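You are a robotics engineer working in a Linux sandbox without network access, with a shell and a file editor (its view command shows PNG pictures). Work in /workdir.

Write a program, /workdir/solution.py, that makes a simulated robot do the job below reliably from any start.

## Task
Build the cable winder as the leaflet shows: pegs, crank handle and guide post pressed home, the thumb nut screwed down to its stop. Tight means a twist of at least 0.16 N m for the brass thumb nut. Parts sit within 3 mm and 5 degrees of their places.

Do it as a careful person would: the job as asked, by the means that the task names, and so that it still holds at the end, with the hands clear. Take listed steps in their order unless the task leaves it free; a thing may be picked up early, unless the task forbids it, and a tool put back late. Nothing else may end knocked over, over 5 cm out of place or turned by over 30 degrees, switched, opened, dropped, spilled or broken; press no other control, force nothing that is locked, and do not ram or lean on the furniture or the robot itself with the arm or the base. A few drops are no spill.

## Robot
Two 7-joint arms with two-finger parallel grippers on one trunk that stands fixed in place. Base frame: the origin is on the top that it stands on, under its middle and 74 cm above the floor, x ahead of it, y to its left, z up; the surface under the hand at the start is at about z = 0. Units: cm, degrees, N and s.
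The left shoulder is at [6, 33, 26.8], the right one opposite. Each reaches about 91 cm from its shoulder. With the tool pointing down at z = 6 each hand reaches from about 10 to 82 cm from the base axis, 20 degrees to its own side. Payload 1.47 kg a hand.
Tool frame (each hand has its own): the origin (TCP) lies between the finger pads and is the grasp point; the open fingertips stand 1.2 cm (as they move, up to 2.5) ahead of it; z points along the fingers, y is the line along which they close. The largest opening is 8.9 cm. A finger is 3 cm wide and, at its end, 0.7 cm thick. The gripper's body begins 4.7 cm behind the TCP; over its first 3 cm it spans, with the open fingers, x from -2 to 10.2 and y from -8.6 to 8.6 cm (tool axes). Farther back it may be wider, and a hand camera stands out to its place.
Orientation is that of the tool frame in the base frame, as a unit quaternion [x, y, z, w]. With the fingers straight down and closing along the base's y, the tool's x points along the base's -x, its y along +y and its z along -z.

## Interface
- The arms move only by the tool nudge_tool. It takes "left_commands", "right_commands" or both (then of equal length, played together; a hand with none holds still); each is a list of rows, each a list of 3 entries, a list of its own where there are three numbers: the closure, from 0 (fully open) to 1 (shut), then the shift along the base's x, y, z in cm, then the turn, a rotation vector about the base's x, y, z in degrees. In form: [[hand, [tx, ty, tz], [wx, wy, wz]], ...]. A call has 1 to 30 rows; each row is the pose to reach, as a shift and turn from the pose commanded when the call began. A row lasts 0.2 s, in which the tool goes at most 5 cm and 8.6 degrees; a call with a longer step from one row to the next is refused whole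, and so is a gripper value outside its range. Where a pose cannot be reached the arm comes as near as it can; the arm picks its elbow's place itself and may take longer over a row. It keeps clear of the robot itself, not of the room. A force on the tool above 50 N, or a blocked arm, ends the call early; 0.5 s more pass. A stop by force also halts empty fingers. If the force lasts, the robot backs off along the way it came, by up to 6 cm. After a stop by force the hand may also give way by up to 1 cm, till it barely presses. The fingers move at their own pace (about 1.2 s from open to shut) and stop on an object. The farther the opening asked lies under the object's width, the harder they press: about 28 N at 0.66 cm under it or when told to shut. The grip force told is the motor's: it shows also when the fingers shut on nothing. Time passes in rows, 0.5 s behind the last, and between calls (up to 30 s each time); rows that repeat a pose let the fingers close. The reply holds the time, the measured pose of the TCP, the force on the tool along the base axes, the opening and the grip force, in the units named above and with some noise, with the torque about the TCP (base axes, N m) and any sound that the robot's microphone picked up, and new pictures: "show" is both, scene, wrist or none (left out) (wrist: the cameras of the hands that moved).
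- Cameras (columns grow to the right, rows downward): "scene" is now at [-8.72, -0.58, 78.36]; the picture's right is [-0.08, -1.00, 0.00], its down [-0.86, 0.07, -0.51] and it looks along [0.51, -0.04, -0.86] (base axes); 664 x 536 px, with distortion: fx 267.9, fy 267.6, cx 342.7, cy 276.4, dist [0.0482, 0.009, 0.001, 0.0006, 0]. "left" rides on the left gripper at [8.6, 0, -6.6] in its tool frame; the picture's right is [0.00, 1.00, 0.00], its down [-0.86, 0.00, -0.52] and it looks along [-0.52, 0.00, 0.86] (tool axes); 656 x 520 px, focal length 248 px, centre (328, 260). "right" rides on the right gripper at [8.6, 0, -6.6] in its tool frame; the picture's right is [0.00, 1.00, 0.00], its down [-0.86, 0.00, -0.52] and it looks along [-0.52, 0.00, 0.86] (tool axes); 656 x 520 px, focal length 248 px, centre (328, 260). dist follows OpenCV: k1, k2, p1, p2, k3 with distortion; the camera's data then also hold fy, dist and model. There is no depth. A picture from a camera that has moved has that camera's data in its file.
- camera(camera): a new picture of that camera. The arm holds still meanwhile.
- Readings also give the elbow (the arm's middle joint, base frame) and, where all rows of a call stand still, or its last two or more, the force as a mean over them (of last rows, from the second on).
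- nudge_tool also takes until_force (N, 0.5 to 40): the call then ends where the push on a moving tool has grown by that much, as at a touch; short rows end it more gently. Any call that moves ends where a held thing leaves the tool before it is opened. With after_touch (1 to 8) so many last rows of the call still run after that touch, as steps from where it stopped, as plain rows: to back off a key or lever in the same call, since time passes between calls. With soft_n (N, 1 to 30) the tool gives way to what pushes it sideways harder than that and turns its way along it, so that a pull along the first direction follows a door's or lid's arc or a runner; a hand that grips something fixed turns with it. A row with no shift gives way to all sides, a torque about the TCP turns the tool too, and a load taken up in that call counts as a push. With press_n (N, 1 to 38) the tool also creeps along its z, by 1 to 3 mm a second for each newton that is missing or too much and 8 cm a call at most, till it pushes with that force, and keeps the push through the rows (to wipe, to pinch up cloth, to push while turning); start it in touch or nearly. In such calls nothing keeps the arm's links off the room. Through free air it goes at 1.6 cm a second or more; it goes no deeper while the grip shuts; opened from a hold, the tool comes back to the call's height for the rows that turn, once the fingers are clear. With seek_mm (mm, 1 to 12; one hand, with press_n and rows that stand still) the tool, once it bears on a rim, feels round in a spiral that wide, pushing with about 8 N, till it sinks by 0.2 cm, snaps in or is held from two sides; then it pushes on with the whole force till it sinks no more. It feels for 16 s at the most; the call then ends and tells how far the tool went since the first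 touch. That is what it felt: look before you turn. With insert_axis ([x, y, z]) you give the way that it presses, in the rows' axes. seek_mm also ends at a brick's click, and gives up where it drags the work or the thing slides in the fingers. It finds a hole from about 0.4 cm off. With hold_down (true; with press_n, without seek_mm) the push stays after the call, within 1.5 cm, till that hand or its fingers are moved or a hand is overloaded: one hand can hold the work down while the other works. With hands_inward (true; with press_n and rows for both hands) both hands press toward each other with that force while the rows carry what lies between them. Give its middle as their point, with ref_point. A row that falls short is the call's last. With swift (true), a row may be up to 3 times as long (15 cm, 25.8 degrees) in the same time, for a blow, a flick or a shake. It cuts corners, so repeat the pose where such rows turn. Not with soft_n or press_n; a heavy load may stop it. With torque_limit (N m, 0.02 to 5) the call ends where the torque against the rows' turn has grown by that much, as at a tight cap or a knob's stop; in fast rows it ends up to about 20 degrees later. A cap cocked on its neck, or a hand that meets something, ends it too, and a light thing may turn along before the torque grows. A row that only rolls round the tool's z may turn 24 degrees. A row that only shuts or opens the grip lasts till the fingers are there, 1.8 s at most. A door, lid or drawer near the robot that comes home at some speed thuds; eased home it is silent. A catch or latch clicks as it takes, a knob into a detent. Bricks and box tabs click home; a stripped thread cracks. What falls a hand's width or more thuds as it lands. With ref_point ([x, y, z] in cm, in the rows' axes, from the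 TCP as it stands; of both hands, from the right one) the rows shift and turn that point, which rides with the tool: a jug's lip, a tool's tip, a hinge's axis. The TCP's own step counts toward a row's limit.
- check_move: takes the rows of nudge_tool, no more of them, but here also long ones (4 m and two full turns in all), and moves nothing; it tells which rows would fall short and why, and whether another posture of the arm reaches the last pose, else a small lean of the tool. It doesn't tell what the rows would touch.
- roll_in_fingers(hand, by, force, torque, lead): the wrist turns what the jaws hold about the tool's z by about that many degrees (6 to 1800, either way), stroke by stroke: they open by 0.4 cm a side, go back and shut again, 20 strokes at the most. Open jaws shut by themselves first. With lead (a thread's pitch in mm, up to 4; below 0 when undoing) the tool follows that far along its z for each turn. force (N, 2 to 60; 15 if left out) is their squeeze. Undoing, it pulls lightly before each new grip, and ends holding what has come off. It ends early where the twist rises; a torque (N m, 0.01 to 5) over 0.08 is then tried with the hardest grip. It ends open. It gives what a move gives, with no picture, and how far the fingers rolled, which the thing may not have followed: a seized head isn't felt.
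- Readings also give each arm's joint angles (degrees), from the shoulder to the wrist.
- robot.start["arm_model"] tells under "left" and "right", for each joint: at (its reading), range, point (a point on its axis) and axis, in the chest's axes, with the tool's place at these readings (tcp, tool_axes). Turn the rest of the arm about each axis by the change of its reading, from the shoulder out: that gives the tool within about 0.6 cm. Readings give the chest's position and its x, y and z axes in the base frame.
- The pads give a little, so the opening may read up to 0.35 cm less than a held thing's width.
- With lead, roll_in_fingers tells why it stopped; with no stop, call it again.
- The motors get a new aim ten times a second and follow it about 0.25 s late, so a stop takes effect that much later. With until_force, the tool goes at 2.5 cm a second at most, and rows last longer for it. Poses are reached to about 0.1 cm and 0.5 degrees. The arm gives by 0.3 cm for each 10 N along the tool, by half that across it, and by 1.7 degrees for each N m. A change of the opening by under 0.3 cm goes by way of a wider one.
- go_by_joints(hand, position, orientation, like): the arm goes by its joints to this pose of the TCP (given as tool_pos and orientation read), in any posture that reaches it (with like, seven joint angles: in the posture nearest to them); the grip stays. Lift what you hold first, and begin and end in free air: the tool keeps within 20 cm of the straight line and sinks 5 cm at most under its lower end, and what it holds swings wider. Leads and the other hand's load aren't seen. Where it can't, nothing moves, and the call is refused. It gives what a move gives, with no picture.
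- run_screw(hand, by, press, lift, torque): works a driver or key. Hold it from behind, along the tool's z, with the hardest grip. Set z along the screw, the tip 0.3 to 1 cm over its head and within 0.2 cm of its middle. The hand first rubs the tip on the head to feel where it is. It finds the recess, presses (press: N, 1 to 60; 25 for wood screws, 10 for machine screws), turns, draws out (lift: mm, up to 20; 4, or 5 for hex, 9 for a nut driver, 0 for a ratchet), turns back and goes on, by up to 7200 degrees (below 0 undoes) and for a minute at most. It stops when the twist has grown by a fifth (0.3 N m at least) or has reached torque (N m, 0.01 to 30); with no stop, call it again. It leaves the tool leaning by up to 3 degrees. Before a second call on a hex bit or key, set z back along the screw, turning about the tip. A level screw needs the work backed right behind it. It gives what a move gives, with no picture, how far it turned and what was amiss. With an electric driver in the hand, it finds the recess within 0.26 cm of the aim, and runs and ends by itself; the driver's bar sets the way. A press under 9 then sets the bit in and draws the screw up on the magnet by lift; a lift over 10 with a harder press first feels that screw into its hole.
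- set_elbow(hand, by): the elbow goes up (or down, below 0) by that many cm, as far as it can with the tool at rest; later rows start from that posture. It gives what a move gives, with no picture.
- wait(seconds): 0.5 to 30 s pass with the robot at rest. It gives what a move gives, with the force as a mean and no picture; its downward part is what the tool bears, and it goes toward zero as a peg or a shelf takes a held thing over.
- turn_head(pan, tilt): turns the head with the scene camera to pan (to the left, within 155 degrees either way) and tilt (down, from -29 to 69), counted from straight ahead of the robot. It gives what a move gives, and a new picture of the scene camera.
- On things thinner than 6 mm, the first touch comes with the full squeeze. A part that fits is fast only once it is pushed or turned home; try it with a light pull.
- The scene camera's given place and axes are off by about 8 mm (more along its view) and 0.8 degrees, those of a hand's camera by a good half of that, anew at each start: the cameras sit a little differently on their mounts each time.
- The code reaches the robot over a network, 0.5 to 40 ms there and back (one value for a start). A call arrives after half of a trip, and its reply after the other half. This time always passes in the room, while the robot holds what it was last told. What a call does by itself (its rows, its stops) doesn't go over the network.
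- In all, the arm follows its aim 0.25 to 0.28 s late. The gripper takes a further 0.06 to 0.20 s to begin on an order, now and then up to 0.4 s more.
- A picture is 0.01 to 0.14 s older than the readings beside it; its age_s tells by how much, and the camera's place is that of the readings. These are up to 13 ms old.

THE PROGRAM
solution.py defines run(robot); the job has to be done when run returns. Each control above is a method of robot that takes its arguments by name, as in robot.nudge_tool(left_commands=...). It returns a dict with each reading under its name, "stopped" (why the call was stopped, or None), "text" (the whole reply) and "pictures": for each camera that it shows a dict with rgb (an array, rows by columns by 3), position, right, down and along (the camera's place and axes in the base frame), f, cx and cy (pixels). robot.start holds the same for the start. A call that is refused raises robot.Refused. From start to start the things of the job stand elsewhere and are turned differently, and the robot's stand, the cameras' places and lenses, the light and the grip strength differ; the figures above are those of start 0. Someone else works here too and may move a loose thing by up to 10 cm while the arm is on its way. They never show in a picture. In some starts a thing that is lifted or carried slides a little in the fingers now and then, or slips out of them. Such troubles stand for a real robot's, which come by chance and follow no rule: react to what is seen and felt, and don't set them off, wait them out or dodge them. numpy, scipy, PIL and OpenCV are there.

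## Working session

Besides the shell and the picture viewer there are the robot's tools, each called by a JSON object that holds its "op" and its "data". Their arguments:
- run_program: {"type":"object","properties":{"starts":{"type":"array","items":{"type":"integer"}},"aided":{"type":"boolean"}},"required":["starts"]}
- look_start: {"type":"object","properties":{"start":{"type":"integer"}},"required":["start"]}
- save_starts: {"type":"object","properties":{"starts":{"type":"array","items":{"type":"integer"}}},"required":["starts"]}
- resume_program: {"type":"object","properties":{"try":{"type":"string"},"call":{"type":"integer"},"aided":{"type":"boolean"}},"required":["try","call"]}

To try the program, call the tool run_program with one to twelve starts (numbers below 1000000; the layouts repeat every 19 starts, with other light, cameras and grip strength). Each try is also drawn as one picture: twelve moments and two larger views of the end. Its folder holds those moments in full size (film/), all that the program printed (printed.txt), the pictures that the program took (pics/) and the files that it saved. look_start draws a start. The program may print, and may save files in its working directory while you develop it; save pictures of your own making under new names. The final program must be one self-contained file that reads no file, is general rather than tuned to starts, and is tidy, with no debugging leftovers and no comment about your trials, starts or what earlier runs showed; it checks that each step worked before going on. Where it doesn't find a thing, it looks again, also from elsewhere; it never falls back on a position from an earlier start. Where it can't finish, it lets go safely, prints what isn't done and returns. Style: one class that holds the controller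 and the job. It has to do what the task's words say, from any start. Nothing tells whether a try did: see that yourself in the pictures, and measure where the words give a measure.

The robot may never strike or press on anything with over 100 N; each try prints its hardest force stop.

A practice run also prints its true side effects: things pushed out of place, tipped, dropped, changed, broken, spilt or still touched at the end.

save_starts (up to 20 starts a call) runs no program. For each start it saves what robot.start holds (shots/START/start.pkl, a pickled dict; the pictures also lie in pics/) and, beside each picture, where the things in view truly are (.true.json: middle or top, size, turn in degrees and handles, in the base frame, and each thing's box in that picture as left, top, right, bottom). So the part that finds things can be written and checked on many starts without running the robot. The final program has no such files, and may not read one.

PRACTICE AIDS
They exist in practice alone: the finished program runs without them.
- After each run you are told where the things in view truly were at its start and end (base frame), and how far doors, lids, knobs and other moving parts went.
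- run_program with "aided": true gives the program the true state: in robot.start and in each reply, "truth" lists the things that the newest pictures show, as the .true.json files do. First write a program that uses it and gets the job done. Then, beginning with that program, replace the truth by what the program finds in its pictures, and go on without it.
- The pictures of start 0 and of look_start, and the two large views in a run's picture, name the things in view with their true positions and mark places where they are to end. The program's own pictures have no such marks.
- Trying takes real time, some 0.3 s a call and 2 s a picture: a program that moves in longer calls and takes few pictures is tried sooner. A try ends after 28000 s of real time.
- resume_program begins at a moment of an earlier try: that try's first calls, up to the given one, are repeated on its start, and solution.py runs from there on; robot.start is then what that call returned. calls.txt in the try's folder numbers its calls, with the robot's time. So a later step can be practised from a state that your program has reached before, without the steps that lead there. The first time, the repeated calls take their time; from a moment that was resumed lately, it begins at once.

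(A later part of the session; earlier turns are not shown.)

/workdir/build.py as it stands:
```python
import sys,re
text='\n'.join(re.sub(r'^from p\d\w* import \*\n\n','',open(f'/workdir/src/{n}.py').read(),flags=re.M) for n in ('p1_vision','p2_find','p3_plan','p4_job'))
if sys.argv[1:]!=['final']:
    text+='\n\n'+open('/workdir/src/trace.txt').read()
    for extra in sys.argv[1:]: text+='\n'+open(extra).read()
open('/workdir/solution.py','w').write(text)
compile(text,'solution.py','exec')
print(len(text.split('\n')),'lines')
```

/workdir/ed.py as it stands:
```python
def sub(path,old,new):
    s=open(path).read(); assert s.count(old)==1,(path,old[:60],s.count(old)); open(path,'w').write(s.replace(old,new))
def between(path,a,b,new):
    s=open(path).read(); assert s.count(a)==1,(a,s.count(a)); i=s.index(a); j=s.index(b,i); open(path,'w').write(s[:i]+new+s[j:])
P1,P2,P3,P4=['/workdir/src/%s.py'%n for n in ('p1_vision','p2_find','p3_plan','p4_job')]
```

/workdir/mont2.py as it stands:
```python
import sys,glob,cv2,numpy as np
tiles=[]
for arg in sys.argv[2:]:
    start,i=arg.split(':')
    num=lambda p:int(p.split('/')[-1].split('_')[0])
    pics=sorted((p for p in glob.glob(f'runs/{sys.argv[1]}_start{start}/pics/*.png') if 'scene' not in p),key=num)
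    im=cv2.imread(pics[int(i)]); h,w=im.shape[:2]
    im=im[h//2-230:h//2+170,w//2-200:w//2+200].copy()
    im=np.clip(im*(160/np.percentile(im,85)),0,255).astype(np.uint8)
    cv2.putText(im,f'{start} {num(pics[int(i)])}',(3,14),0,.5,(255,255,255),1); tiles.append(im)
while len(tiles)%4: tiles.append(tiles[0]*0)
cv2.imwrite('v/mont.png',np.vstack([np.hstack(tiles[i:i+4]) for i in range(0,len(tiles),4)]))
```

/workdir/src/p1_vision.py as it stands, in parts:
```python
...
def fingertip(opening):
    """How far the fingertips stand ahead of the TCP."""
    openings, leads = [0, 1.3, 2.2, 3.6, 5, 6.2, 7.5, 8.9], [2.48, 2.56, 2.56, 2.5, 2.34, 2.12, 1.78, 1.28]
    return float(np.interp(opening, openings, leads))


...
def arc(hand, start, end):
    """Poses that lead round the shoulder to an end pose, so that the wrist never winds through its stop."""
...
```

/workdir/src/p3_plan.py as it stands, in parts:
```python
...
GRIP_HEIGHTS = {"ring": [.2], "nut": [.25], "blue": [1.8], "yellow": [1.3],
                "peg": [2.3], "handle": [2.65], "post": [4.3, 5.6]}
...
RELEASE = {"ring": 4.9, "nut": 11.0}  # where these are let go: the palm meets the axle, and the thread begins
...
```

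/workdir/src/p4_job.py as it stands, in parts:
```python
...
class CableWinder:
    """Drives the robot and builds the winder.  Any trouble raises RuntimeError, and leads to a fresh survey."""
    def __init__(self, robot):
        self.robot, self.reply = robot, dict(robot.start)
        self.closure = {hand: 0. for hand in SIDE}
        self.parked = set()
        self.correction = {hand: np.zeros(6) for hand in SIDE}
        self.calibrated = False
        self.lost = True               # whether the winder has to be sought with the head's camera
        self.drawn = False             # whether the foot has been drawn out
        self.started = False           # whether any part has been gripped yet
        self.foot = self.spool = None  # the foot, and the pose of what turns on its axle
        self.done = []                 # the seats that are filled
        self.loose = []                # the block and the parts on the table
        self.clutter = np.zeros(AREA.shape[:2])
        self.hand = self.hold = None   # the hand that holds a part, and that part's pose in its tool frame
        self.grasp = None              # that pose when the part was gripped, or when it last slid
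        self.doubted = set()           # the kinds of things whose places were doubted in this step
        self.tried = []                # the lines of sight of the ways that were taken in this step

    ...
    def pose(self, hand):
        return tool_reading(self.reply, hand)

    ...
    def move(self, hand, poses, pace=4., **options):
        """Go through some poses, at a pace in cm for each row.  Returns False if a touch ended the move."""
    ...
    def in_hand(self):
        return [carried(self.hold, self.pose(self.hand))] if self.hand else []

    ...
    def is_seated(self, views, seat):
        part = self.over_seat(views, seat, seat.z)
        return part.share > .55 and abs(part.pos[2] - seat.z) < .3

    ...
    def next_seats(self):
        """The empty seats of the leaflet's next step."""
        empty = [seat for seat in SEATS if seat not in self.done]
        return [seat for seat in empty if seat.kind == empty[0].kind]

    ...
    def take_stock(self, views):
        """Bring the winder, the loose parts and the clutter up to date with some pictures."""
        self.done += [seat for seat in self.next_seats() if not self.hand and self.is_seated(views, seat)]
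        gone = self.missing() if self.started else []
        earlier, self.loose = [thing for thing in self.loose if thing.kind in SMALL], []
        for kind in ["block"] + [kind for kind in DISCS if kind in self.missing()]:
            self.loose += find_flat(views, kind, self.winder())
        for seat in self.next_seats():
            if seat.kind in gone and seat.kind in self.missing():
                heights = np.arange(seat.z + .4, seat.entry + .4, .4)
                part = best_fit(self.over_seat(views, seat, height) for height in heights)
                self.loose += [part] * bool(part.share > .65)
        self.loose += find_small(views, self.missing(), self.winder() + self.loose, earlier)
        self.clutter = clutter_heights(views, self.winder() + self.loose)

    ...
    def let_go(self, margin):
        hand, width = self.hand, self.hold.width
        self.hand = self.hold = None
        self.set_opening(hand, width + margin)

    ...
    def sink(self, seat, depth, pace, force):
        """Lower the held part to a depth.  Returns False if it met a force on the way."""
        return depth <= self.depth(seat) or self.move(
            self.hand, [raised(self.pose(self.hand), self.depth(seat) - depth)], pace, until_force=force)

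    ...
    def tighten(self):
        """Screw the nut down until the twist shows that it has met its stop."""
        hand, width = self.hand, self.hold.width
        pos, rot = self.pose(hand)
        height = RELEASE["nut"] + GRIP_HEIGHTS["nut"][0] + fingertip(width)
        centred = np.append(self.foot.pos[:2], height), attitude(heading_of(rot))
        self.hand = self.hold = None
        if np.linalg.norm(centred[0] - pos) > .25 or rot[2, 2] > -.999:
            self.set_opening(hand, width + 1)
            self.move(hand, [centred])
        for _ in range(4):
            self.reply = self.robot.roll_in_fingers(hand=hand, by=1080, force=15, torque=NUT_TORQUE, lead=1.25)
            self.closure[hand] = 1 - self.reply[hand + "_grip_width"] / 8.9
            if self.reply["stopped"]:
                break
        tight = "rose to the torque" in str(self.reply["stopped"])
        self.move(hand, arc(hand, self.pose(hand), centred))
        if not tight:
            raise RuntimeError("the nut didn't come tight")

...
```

View /workdir/v/mont.png

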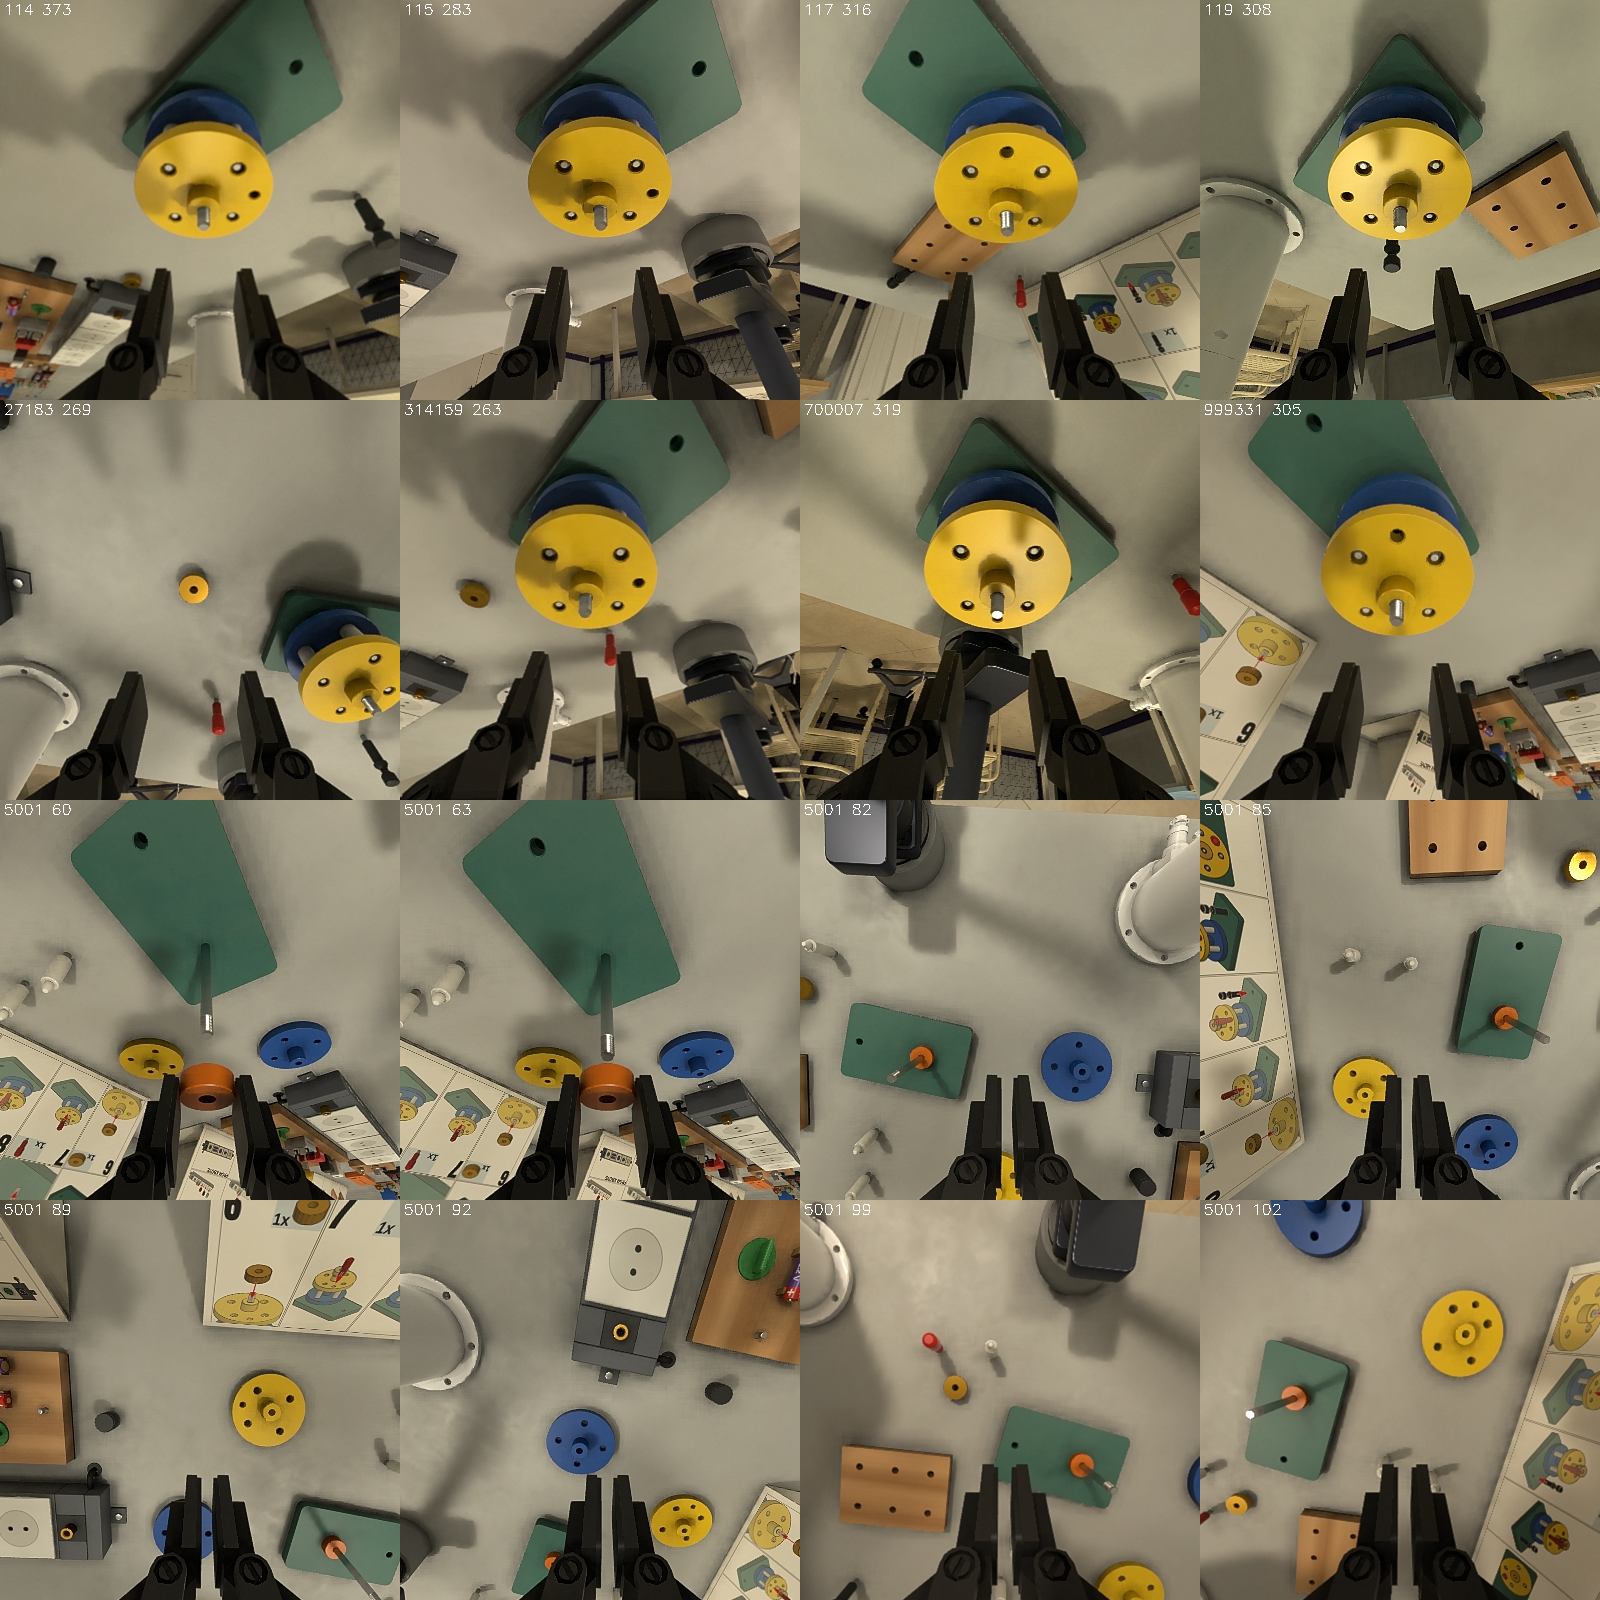

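```bash
cd /workdir && cp solution.py v/solution_030.py && cp -r src src_030 && python3 mont2.py 031 27183:-29 27183:-7 27183:-13 27183:-19; grep -h -B2 "press_n=13" runs/029_start64/printed.txt runs/027_start6[13]/printed.txt | cut -c1-150 | head -48; grep -h "roll_" runs/029_start64/printed.txt runs/027_start6[13]/printed.txt | cut -c1-220
```

```text
   71 t1180 nudge l 1 [34.91, 4.41, 9.05] F [0.5, 0.1, -0.1] w 1.37 13.4 e52 until_force=6  
   72 t1182 nudge l 14 [34.88, 4.33, 8.43] F [-0.1, -0.5, -0.1] w 1.37 13.2 e52 until_force=5 stopped in row 8 (left hand): the force on the tool chan
   73 t1184 nudge l 8 [35.07, 4.24, 7.74] F [-2.1, -0.3, 12.6] w 1.37 12.6 e52 press_n=13  snap
--
   156 t1456 nudge l 1 [27.1, 2.25, 14.04] F [0.3, 0.3, 0.1] w 1.6 12.7 e56 until_force=6  
   157 t1458 nudge l 14 [27.19, 2.15, 13.51] F [0.3, 0.2, 0.5] w 1.6 13.5 e56 until_force=5 stopped in row 8 (left hand): the force on the tool change
   158 t1460 nudge l 8 [27.31, 2.02, 12.86] F [-1.3, 0.8, 14.5] w 1.6 12.8 e56 press_n=13  snap
--
   189 t1506 nudge l 1 [29.86, -3.98, 8.77] F [0.1, 1.0, -1.0] w 1.76 14.8 e55 until_force=6  
   190 t1509 nudge l 13 [29.89, -3.96, 8.2] F [0.4, 0.5, 0.5] w 1.76 15.1 e55 until_force=5 stopped in row 9 (left hand): the force on the tool change
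   191 t1511 nudge l 8 [29.89, -3.99, 7.64] F [-2.8, 4.4, 15.2] w 1.76 14.9 e55 press_n=13  snap
--
   159 t289 nudge r 1 [28.55, 2.88, 9.34] F [-0.2, -0.2, 0.6] w 1.4 19.0 e56 until_force=6  
   160 t291 nudge r 14 [28.49, 2.88, 8.61] F [-0.1, -0.9, 1.4] w 1.4 19.3 e55 until_force=5 stopped in row 9 (right hand): the force on the tool chang
   161 t293 nudge r 8 [28.51, 3.03, 8.01] F [-2.6, -2.3, 12.9] w 1.4 19.5 e55 press_n=13  snap
--
   187 t338 nudge r 1 [22.54, 3.84, 9.16] F [1.2, -0.8, -0.7] w 1.38 19.1 e56 until_force=6  
   188 t340 nudge r 13 [22.53, 3.88, 8.59] F [1.0, 0.9, 1.1] w 1.38 19.4 e56 until_force=5 stopped in row 8 (right hand): the force on the tool change
   189 t342 nudge r 8 [22.67, 4.03, 7.97] F [-0.5, -2.1, 13.1] w 1.38 19.4 e56 press_n=13  snap
--
   214 t382 nudge r 1 [26.21, 6.42, 9.19] F [0.1, -0.3, -0.1] w 1.38 19.0 e55 until_force=6  
   215 t384 nudge r 13 [26.18, 6.41, 8.62] F [-0.2, 0.2, 0.4] w 1.38 20.0 e55 until_force=5 stopped in row 8 (right hand): the force on the tool chang
   216 t386 nudge r 8 [26.23, 6.44, 7.96] F [-2.3, -5.3, 12.6] w 1.38 19.0 e55 press_n=13  snap
--
   242 t426 nudge r 1 [24.76, -0.22, 9.67] F [-0.6, -1.0, 0.3] w 1.38 20.4 e54 until_force=6  
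   243 t428 nudge r 13 [24.72, -0.22, 9.02] F [-1.0, -0.2, 1.1] w 1.38 19.9 e54 until_force=5 stopped in row 9 (right hand): the force on the tool cha
   244 t430 nudge r 8 [24.77, -0.19, 8.45] F [-1.6, -2.1, 13.0] w 1.38 19.9 e54 press_n=13  snap
--
   456 t932 nudge l 1 [22.86, 1.73, 14.31] F [0.4, 0.1, -0.2] w 1.64 19.3 e53 until_force=6  
   457 t934 nudge l 13 [22.88, 1.76, 13.84] F [-0.1, 0.3, -0.3] w 1.64 20.0 e53 until_force=5 stopped in row 7 (left hand): the force on the tool chan
   458 t936 nudge l 8 [22.94, 1.7, 13.22] F [-1.1, 0.7, 12.6] w 1.64 19.8 e52 press_n=13  snap
--
   542 t1067 nudge r 1 [25.03, -6.01, 9.32] F [0.0, -0.5, -0.2] w 1.74 21.1 e56 until_force=6  
   543 t1070 nudge r 14 [25.04, -6.02, 8.71] F [0.0, 0.0, -1.7] w 1.78 21.6 e56 until_force=5 stopped in row 9 (right hand): the force on the tool cha
   544 t1072 nudge r 8 [25.12, -6.03, 8.14] F [-2.4, -2.3, 13.9] w 1.78 21.7 e56 press_n=13  snap
--
   111 t194 nudge l 1 [29.1, -2.02, 9.19] F [-0.9, 0.4, 1.0] w 1.4 22.8 e56 until_force=6  
   112 t196 nudge l 14 [29.11, -2.11, 8.58] F [-0.2, 0.6, -0.5] w 1.4 22.8 e56 until_force=5 stopped in row 8 (left hand): the force on the tool chang
   113 t198 nudge l 8 [29.11, -2.15, 7.92] F [-3.8, 4.7, 13.2] w 1.4 22.4 e55 press_n=13  snap
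--
   138 t238 nudge l 1 [29.52, 2.24, 9.28] F [-0.9, 0.2, -0.2] w 1.41 19.5 e57 until_force=6  
   139 t240 nudge l 14 [29.54, 2.23, 8.56] F [0.6, -0.3, 1.4] w 1.41 19.5 e56 until_force=5 stopped in row 10 (left hand): the force on the tool chang
   140 t243 nudge l 8 [29.62, 2.11, 7.95] F [-1.7, 2.7, 14.2] w 1.41 19.4 e56 press_n=13  snap
--
   257 t476 nudge l 1 [24.46, -1.39, 9.31] F [0.6, 0.4, 0.3] w 1.36 19.6 e56 until_force=6  
   258 t479 nudge l 14 [24.55, -1.43, 8.59] F [-0.1, -0.3, 0.0] w 1.36 19.3 e56 until_force=5 stopped in row 10 (left hand): the force on the tool cha
   259 t481 nudge l 8 [24.68, -1.57, 7.98] F [0.8, 2.0, 10.5] w 1.36 19.0 e56 press_n=13  snap
--
   128 t1319 roll_ l 0 [29.7, 4.48, 13.47] F [-0.1, -0.1, -0.9] w 4.39 0.1 e57 by=1080 force=15 torque=0.22 lead=1.25  
   129 t1381 roll_ l 0 [29.67, 4.51, 13.14] F [-0.1, -0.5, -0.4] w 4.39 0.0 e57 by=1080 force=15 torque=0.22 lead=1.25  
   130 t1417 roll_ l 0 [29.66, 4.43, 13.03] F [0.2, 1.1, -0.9] w 4.39 0.0 e57 by=1080 force=15 torque=0.22 lead=1.25 the twist at the wrist rose to the torque asked for 
   406 t792 roll_ r 0 [25.49, 3.46, 13.19] F [-0.3, 0.6, 0.7] w 4.58 0.1 e56 by=1080 force=15 torque=0.22 lead=1.25  
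   407 t854 roll_ r 0 [25.57, 3.45, 12.8] F [0.2, 0.3, -0.4] w 4.45 0.0 e56 by=1080 force=15 torque=0.22 lead=1.25  
   408 t878 roll_ r 0 [25.6, 3.47, 12.76] F [0.2, 0.6, -0.2] w 4.39 0.0 e56 by=1080 force=15 torque=0.22 lead=1.25 the twist at the wrist rose to the torque asked for 
   559 t1100 roll_ r 0 [27.11, 0.4, 13.1] F [0.7, 0.4, 0.1] w 4.57 0.0 e56 by=1080 force=15 torque=0.22 lead=1.25  
   560 t1163 roll_ r 0 [27.13, 0.4, 12.73] F [0.6, -0.1, -0.7] w 4.47 0.1 e56 by=1080 force=15 torque=0.22 lead=1.25  
   561 t1188 roll_ r 0 [27.1, 0.38, 12.65] F [-0.2, 0.8, 0.1] w 4.36 0.1 e56 by=1080 force=15 torque=0.22 lead=1.25 the twist at the wrist rose to the torque asked for 
```

View /workdir/v/mont.png

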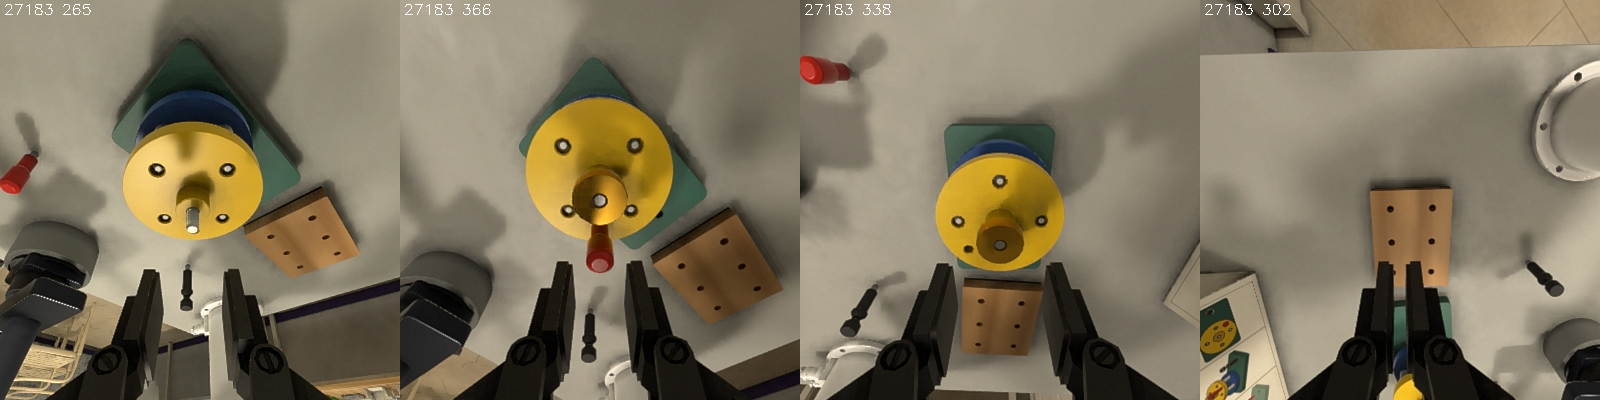

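```bash
cd /workdir && cat > e1.py <<'EOF'
from ed import *
sub(P4,'''        self.started = False           # whether any part has been gripped yet
''','''        self.started = False           # whether any part has been gripped yet
        self.tight = False             # whether the nut's twist has been felt; no picture shows that
''')
sub(P4,'''        self.done += [seat for seat in self.next_seats() if not self.hand and self.is_seated(views, seat)]
''','''        self.done += [seat for seat in self.next_seats()
                      if not self.hand and (self.tight or seat.kind != "nut") and self.is_seated(views, seat)]
''')
sub(P4,'''                heights = np.arange(seat.z + .4, seat.entry + .4, .4)
''','''                heights = np.arange(seat.z, seat.entry + .4, .4)
''')
sub(P4,'''        height = RELEASE["nut"] + GRIP_HEIGHTS["nut"][0] + fingertip(width)
''','''        height = min(RELEASE["nut"], self.in_hand()[0].pos[2]) + GRIP_HEIGHTS["nut"][0] + fingertip(width)
''')
sub(P4,'''        tight = "rose to the torque" in str(self.reply["stopped"])
        self.move(hand, arc(hand, self.pose(hand), centred))
        if not tight:
''','''        self.tight = "rose to the torque" in str(self.reply["stopped"])
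        self.move(hand, arc(hand, self.pose(hand), centred))
        if not self.tight:
''')
EOF
PYTHONPATH=/workdir python3 e1.py; cat > src/nut.txt <<'EOF'
# ---- test: the first two tightenings are cut short, and one peg is let go unpressed in its hole
_tighten=CableWinder.tighten; _cuts=[2,1] if int(_tm.time())%2 else [1,1]
class _Cut:
    def __init__(s,r,n): s.r,s.n=r,n
    def __getattr__(s,a): return getattr(s.r,a)
    def roll_in_fingers(s,**k):
        if len(_cuts)==0: k['by']=min(k['by'],60) if s.first==2 else k['by']
        r=dict(s.r.roll_in_fingers(**k)); s.n-=1
        if s.n==0: r['stopped']='test cut'
        return r
_first=_cuts[0]
def _cut(s):
    if not _cuts: return _tighten(s)
    robot=s.robot; s.robot=_Cut(robot,_cuts.pop(0)); s.robot.first=_first
    try: return _tighten(s)
    finally: s.robot=robot
CableWinder.tighten=_cut
_press_home=CableWinder.press_home; _left=set()
def _unpressed(s,seat):
    if len(s.done) in (3,8,9) and len(s.done) not in _left:
        _left.add(len(s.done)); s.sink(seat,1.4,.12,5); s.let_go(1); raise RuntimeError('test unpressed '+seat.kind)
    return _press_home(s,seat)
CableWinder.press_home=_unpressed
EOF
python3 build.py src/nut.txt
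```

```text
1715 lines
```

{"op": "run_program", "data": {"starts": [121,122,123,124], "aided": true}}

```text
start 121: the program ran to its end; ended at 1071 s after 531 calls; force stops 0; side effects: none; picture: runs/032_start121/film.png
truly, at the start (base frame, cm): winder foot middle [29.8, 2.1, 5.8], turned -89.0 degrees; orange bearing ring middle [38.8, 1.1, 0.6], turned 131.0 degrees; blue disc middle [18.8, 19.1, 1.6], turned -73.0 degrees; yellow disc middle [34.6, 20.0, 1.3], turned -33.0 degrees; winding peg middle [38.7, -13.1, 2.7], turned 131.0 degrees; winding peg middle [2.3, -11.3, 2.7], turned 179.0 degrees; winding peg middle [34.6, -25.8, 2.7], turned -31.0 degrees; winding peg middle [38.0, -5.5, 2.7], turned -174.0 degrees; brass thumb nut middle [43.7, -7.6, 0.7], turned -72.0 degrees; red crank handle middle [13.5, -2.1, 2.7], turned 173.0 degrees; black guide post middle [9.1, -9.9, 3.6], turned 161.0 degrees; cable winder leaflet middle [57.7, -9.6, 13.3], turned -89.0 degrees; peg block middle [26.5, -19.5, 0.9], turned -90.0 degrees; black fuse cap middle [36.5, 33.5, 1.3], turned 90.0 degrees
truly, at the end (base frame, cm): winder foot middle [29.8, 2.2, 5.8], turned -89.0 degrees; blue disc middle [29.8, 4.6, 4.6], turned -90.0 degrees; yellow disc middle [29.8, 4.6, 8.9], turned -90.0 degrees; winding peg middle [32.8, 4.6, 5.9], turned -139.0 degrees; winding peg middle [26.8, 4.6, 5.9], turned 125.0 degrees; winding peg middle [29.8, 1.6, 5.9], turned -173.0 degrees; brass thumb nut middle [29.8, 4.6, 10.9], turned -73.0 degrees; red crank handle middle [27.4, 2.2, 10.4], turned -152.0 degrees; black guide post middle [29.9, -3.8, 4.2], turned -169.0 degrees; silver battery charger middle [34.8, 56.0, 3.4], turned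 90.0 degrees; green blanking plug middle [34.8, 47.0, 2.4], turned 90.0 degrees; purple cell middle [38.9, 46.5, 3.5], turned -90.0 degrees; plug block middle [37.8, 61.0, 1.8], turned -90.0 degrees; purple cell middle [42.7, 46.5, 3.5], turned 90.0 degrees; ceramic fuse middle [37.8, 40.5, 2.0], turned 90.0 degrees; charging bar leaflet middle [57.8, 59.0, 13.3], turned -90.0 degrees
ess_n=13  snap
   525 t1061 nudge r 3 [29.91, -3.76, 7.51] F [-0.4, 0.7, 0.4] w 2.78 0.1 e56  
   526 t1062 nudge r 7 [29.83, -3.82, 16.85] F [0.4, -0.6, 0.5] w 2.78 0.0 e56  
   527 t1063 nudge r 1 [29.83, -3.82, 16.84] F [-1.3, 0.3, 0.2] w 2.78 0.1 e56 show=wrist  
  * is_seated ('post', True, array([-0.01, -0.  , -0.09,  0.  ])) ['0.93/93']
The post is mounted.
  * complete [29.76  4.63] -89.3 spool -90.2 ['0.93/93']
FINISH 
RECOVER 
   528 t1065 nudge r 3 [29.83, -3.82, 16.84] F [0.6, 0.2, 0.9] w 2.78 0.1 e56  
   529 t1066 nudge r 1 [29.82, -3.84, 17.61] F [0.0, 0.7, 0.7] w 2.78 0.0 e57  
   530 t1070 nudge r 20 [31.3, -53.7, 29.5] F [-0.2, -0.5, 0.8] w 2.78 0.1 e51  
   531 t1071 nudge r 2 [30.02, -56.14, 29.97] F [0.1, 0.7, -0.1] w 2.78 0.1 e51  
The cable winder is built.
cpu 104

start 122: the program ran to its end; ended at 1210 s after 584 calls; force stops 0; side effects: none; picture: runs/032_start122/film.png
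truly, at the start (base frame, cm): winder foot middle [24.4, 1.9, 5.8], turned -83.0 degrees; orange bearing ring middle [36.0, -11.0, 0.6], turned -154.0 degrees; blue disc middle [18.0, 20.5, 1.6], turned 42.0 degrees; yellow disc middle [35.0, 22.6, 1.3], turned 137.0 degrees; winding peg middle [38.9, 4.1, 2.7], turned 89.0 degrees; winding peg middle [41.3, -23.9, 2.7], turned 86.0 degrees; winding peg middle [9.3, 4.4, 2.7], turned 159.0 degrees; winding peg middle [43.1, -14.9, 2.7], turned -85.0 degrees; brass thumb nut middle [10.2, -10.6, 0.7], turned 87.0 degrees; red crank handle middle [14.5, -14.2, 2.7], turned -118.0 degrees; black guide post middle [20.8, -30.7, 3.6], turned 140.0 degrees; cable winder leaflet middle [57.2, 0.7, 13.3], turned -91.0 degrees; peg block middle [26.5, -19.5, 0.9], turned -90.0 degrees; black fuse cap middle [36.5, 33.5, 1.3], turned 90.0 degrees
truly, at the end (base frame, cm): winder foot middle [24.3, 1.9, 5.8], turned -83.0 degrees; blue disc middle [24.0, 4.3, 4.6], turned 6.0 degrees; yellow disc middle [24.0, 4.3, 8.9], turned -84.0 degrees; winding peg middle [24.3, 1.3, 5.9], turned 63.0 degrees; winding peg middle [21.1, 4.0, 5.9], turned -69.0 degrees; winding peg middle [27.0, 4.6, 5.9], turned -51.0 degrees; brass thumb nut middle [24.0, 4.3, 10.9], turned 122.0 degrees; red crank handle middle [21.9, 1.6, 10.4], turned -98.0 degrees; black guide post middle [25.1, -4.1, 4.2], turned 106.0 degrees; silver battery charger middle [34.8, 56.0, 3.4], turned 90.0 degrees; green blanking plug middle [34.8, 47.0, 2.4], turned 90.0 degrees; purple cell middle [38.9, 46.5, 3.5], turned -90.0 degrees; plug block middle [37.8, 61.0, 1.8], turned -90.0 degrees; purple cell middle [42.7, 46.5, 3.5], turned 90.0 degrees;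 charging bar leaflet middle [57.9, 59.0, 13.3], turned -90.0 degrees; black fuse cap middle [36.5, 33.5, 1.3], turned 90.0 degrees
3  snap
   578 t1198 nudge l 3 [25.14, -4.17, 7.5] F [0.5, 0.2, 0.5] w 2.78 0.1 e55  
   579 t1200 nudge l 7 [25.24, -4.08, 16.99] F [0.9, 0.6, -0.5] w 2.78 0.1 e56  
   580 t1201 nudge l 1 [25.23, -4.08, 16.95] F [0.0, -1.1, 1.0] w 2.78 0.1 e56 show=wrist  
  * is_seated ('post', True, array([ 0.02, -0.01, -0.09, -0.  ])) ['0.86/90']
The post is mounted.
  * complete [24.07  4.31] -82.6 spool -84.0 ['0.86/90']
FINISH 
RECOVER 
   581 t1202 nudge l 3 [25.23, -4.08, 16.95] F [-0.4, -0.6, -0.9] w 2.78 0.0 e56  
   582 t1203 nudge l 1 [25.21, -4.03, 17.52] F [0.2, -0.2, -0.9] w 2.78 0.0 e56  
   583 t1208 nudge l 20 [35.64, 38.68, 26.07] F [-0.3, 0.3, -0.1] w 2.78 0.0 e54  
   584 t1210 nudge l 10 [30.29, 56.08, 29.77] F [-0.2, -0.5, -0.1] w 2.78 0.0 e54  
The cable winder is built.
cpu 120

start 123: the program ran to its end; ended at 746 s after 463 calls; force stops 0; side effects: none; picture: runs/032_start123/film.png
truly, at the start (base frame, cm): winder foot middle [12.9, 2.7, 5.8], turned -98.0 degrees; orange bearing ring middle [35.5, -12.2, 0.6], turned 76.0 degrees; blue disc middle [41.9, 5.1, 1.6], turned 29.0 degrees; yellow disc middle [29.4, 18.2, 1.3], turned 173.0 degrees; winding peg middle [29.5, -12.7, 2.7], turned 21.0 degrees; winding peg middle [48.6, -13.5, 2.7], turned -56.0 degrees; winding peg middle [49.0, -19.2, 2.7], turned -99.0 degrees; winding peg middle [11.1, -16.7, 2.7], turned 168.0 degrees; brass thumb nut middle [46.4, -31.5, 0.7], turned -82.0 degrees; red crank handle middle [17.2, -13.8, 2.7], turned -133.0 degrees; black guide post middle [23.1, -12.2, 3.6], turned -40.0 degrees; peg block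 middle [31.5, -24.5, 0.9], turned -90.0 degrees; cable winder leaflet middle [61.9, -8.9, 13.3], turned -89.0 degrees; light switch rocker middle [73.5, -47.0, 45.3], turned to 7.0 degrees (shut -7.0, open 7.0); black fuse cap middle [41.5, 28.5, 1.3], turned 90.0 degrees; ceramic fuse middle [42.8, 35.5, 2.0], turned 90.0 degrees
truly, at the end (base frame, cm): winder foot middle [12.9, 2.7, 5.8], turned -98.0 degrees; blue disc middle [13.3, 5.2, 4.6], turned -4.0 degrees; yellow disc middle [13.2, 5.1, 8.9], turned -94.0 degrees; winding peg middle [16.3, 4.9, 5.9], turned 20.0 degrees; winding peg middle [13.5, 8.2, 5.9], turned -16.0 degrees; winding peg middle [10.3, 5.4, 5.9], turned -30.0 degrees; winding peg middle [13.0, 2.1, 5.9], turned 147.0 degrees; brass thumb nut middle [13.3, 5.1, 11.0], turned 60.0 degrees; red crank handle middle [17.2, -13.8, 2.7], turned -133.0 degrees; black guide post middle [23.1, -12.2, 3.6], turned -40.0 degrees; silver battery charger middle [39.8, 51.0, 3.4], turned 90.0 degrees; peg block middle [31.5, -24.5, 0.9], turned -90.0 degrees; plug block middle [42.8, 56.0, 1.8], turned -90.0 degrees; green blanking plug middle [39.8, 42.0, 2.4], turned 90.0 degrees; purple cell middle [43.9, 41.5, 3.5], turned -90.0 degrees; purple cell middle [47.7, 41.5, 3.5], turned 90.0 degrees
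truly, parts that move: light switch rocker turns from -7 (shut) to 7 (open) degrees: 7 at the start, 7 to 7 on the way, 7 at the end
fall short: row 2, 3, 4, 5, 6 (row 2: the arm would meet the robot's body; short by 7.7 cm an
   458 check right right hand would fall short: row 2, 3, 4, 5, 6, 7 (row 2: the arm would meet the robot's body; short by 5.1 cm
   459 check right right hand would fall short: row 2, 3, 4 (row 2: the arm would meet the robot's body; short by 4.1 cm and 61.0
   460 t744 nudge r 20 [25.36, -6.33, 23.03] F [0.5, 0.4, -0.2] w 0.58 0.0 e41  
Trouble: the right hand fell short.
FINISH 
RECOVER 
   461 t745 nudge r 3 [25.35, -6.32, 23.03] F [-0.7, 0.4, 0.2] w 0.58 0.1 e41  
   462 t745 nudge r 1 [25.35, -6.32, 23.03] F [-0.2, 0.3, 0.3] w 0.58 0.1 e41  
   463 t746 nudge r 20 [25.35, -6.32, 23.03] F [0.0, 0.6, 0.4] w 0.58 0.1 e41  
Trouble: the right hand fell short.
Not done: nut, handle, post
cpu 66

start 124: the program ran to its end; ended at 942 s after 511 calls; force stops 0; side effects: none; picture: runs/032_start124/film.png
truly, at the start (base frame, cm): winder foot middle [16.9, -1.0, 5.8], turned -146.0 degrees; orange bearing ring middle [38.9, -5.2, 0.6], turned -59.0 degrees; blue disc middle [16.3, 22.3, 1.6], turned 82.0 degrees; yellow disc middle [30.1, 14.8, 1.3], turned 111.0 degrees; winding peg middle [44.4, -18.2, 2.7], turned 100.0 degrees; winding peg middle [11.3, -14.1, 2.7], turned -15.0 degrees; winding peg middle [28.5, -5.4, 2.7], turned -4.0 degrees; winding peg middle [15.7, -19.0, 2.7], turned 25.0 degrees; brass thumb nut middle [29.8, 4.9, 0.7], turned 49.0 degrees; red crank handle middle [11.3, -20.6, 2.7], turned -42.0 degrees; black guide post middle [38.0, -15.1, 3.6], turned -145.0 degrees; cable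 winder leaflet middle [55.3, 6.2, 13.3], turned -93.0 degrees; peg block middle [26.5, -19.5, 0.9], turned -90.0 degrees; black fuse cap middle [36.5, 33.5, 1.3], turned 90.0 degrees; ceramic fuse middle [37.8, 40.5, 2.0], turned 90.0 degrees; purple cell middle [38.9, 46.5, 3.5], turned -90.0 degrees
truly, at the end (base frame, cm): winder foot middle [16.9, -1.0, 5.8], turned -145.0 degrees; blue disc middle [18.9, 0.3, 4.6], turned 37.0 degrees; yellow disc middle [18.9, 0.3, 8.9], turned -142.0 degrees; winding peg middle [21.3, 2.1, 5.9], turned 136.0 degrees; winding peg middle [17.1, 2.7, 5.9], turned 62.0 degrees; winding peg middle [16.5, -1.5, 5.9], turned -15.0 degrees; winding peg middle [20.7, -2.1, 5.9], turned -12.0 degrees; brass thumb nut middle [18.9, 0.4, 11.0], turned 156.0 degrees; red crank handle middle [11.3, -20.6, 2.7], turned -42.0 degrees; black guide post middle [38.0, -15.1, 3.6], turned -145.0 degrees; peg block middle [26.5, -19.5, 0.9], turned -90.0 degrees; silver battery charger middle [34.8, 56.0, 3.4], turned 90.0 degrees; green blanking plug middle [34.8, 47.0, 2.4], turned 90.0 degrees; purple cell middle [38.9, 46.5, 3.5], turned -90.0 degrees; plug block middle [37.8, 61.0, 1.8], turned -90.0 degrees; purple cell middle [42.7, 46.5, 3.5], turned 90.0 degrees
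ort: row 2, 3, 4, 5, 6 (row 2: the arm would meet the robot's body; short by 7.0 cm an
   506 check right right hand would fall short: row 2, 3, 4, 5, 6, 7 (row 2: the arm would meet the robot's body; short by 4.7 cm
   507 check right right hand would fall short: row 2, 3, 4, 5 (row 2: the arm would meet the robot's body; short by 3.0 cm and 4
   508 t939 nudge r 20 [26.02, -11.76, 23.47] F [0.3, -0.7, -0.1] w 0.63 0.0 e41  
Trouble: the right hand fell short.
FINISH 
RECOVER 
   509 t940 nudge r 3 [26.02, -11.74, 23.48] F [-0.1, 0.4, -0.4] w 0.63 0.0 e41  
   510 t941 nudge r 1 [26.02, -11.74, 23.48] F [0.7, 0.2, 1.0] w 0.63 0.1 e41  
   511 t942 nudge r 20 [26.02, -11.74, 23.48] F [0.0, 0.4, -0.7] w 0.63 0.1 e41  
Trouble: the right hand fell short.
Not done: nut, handle, post
cpu 115
```

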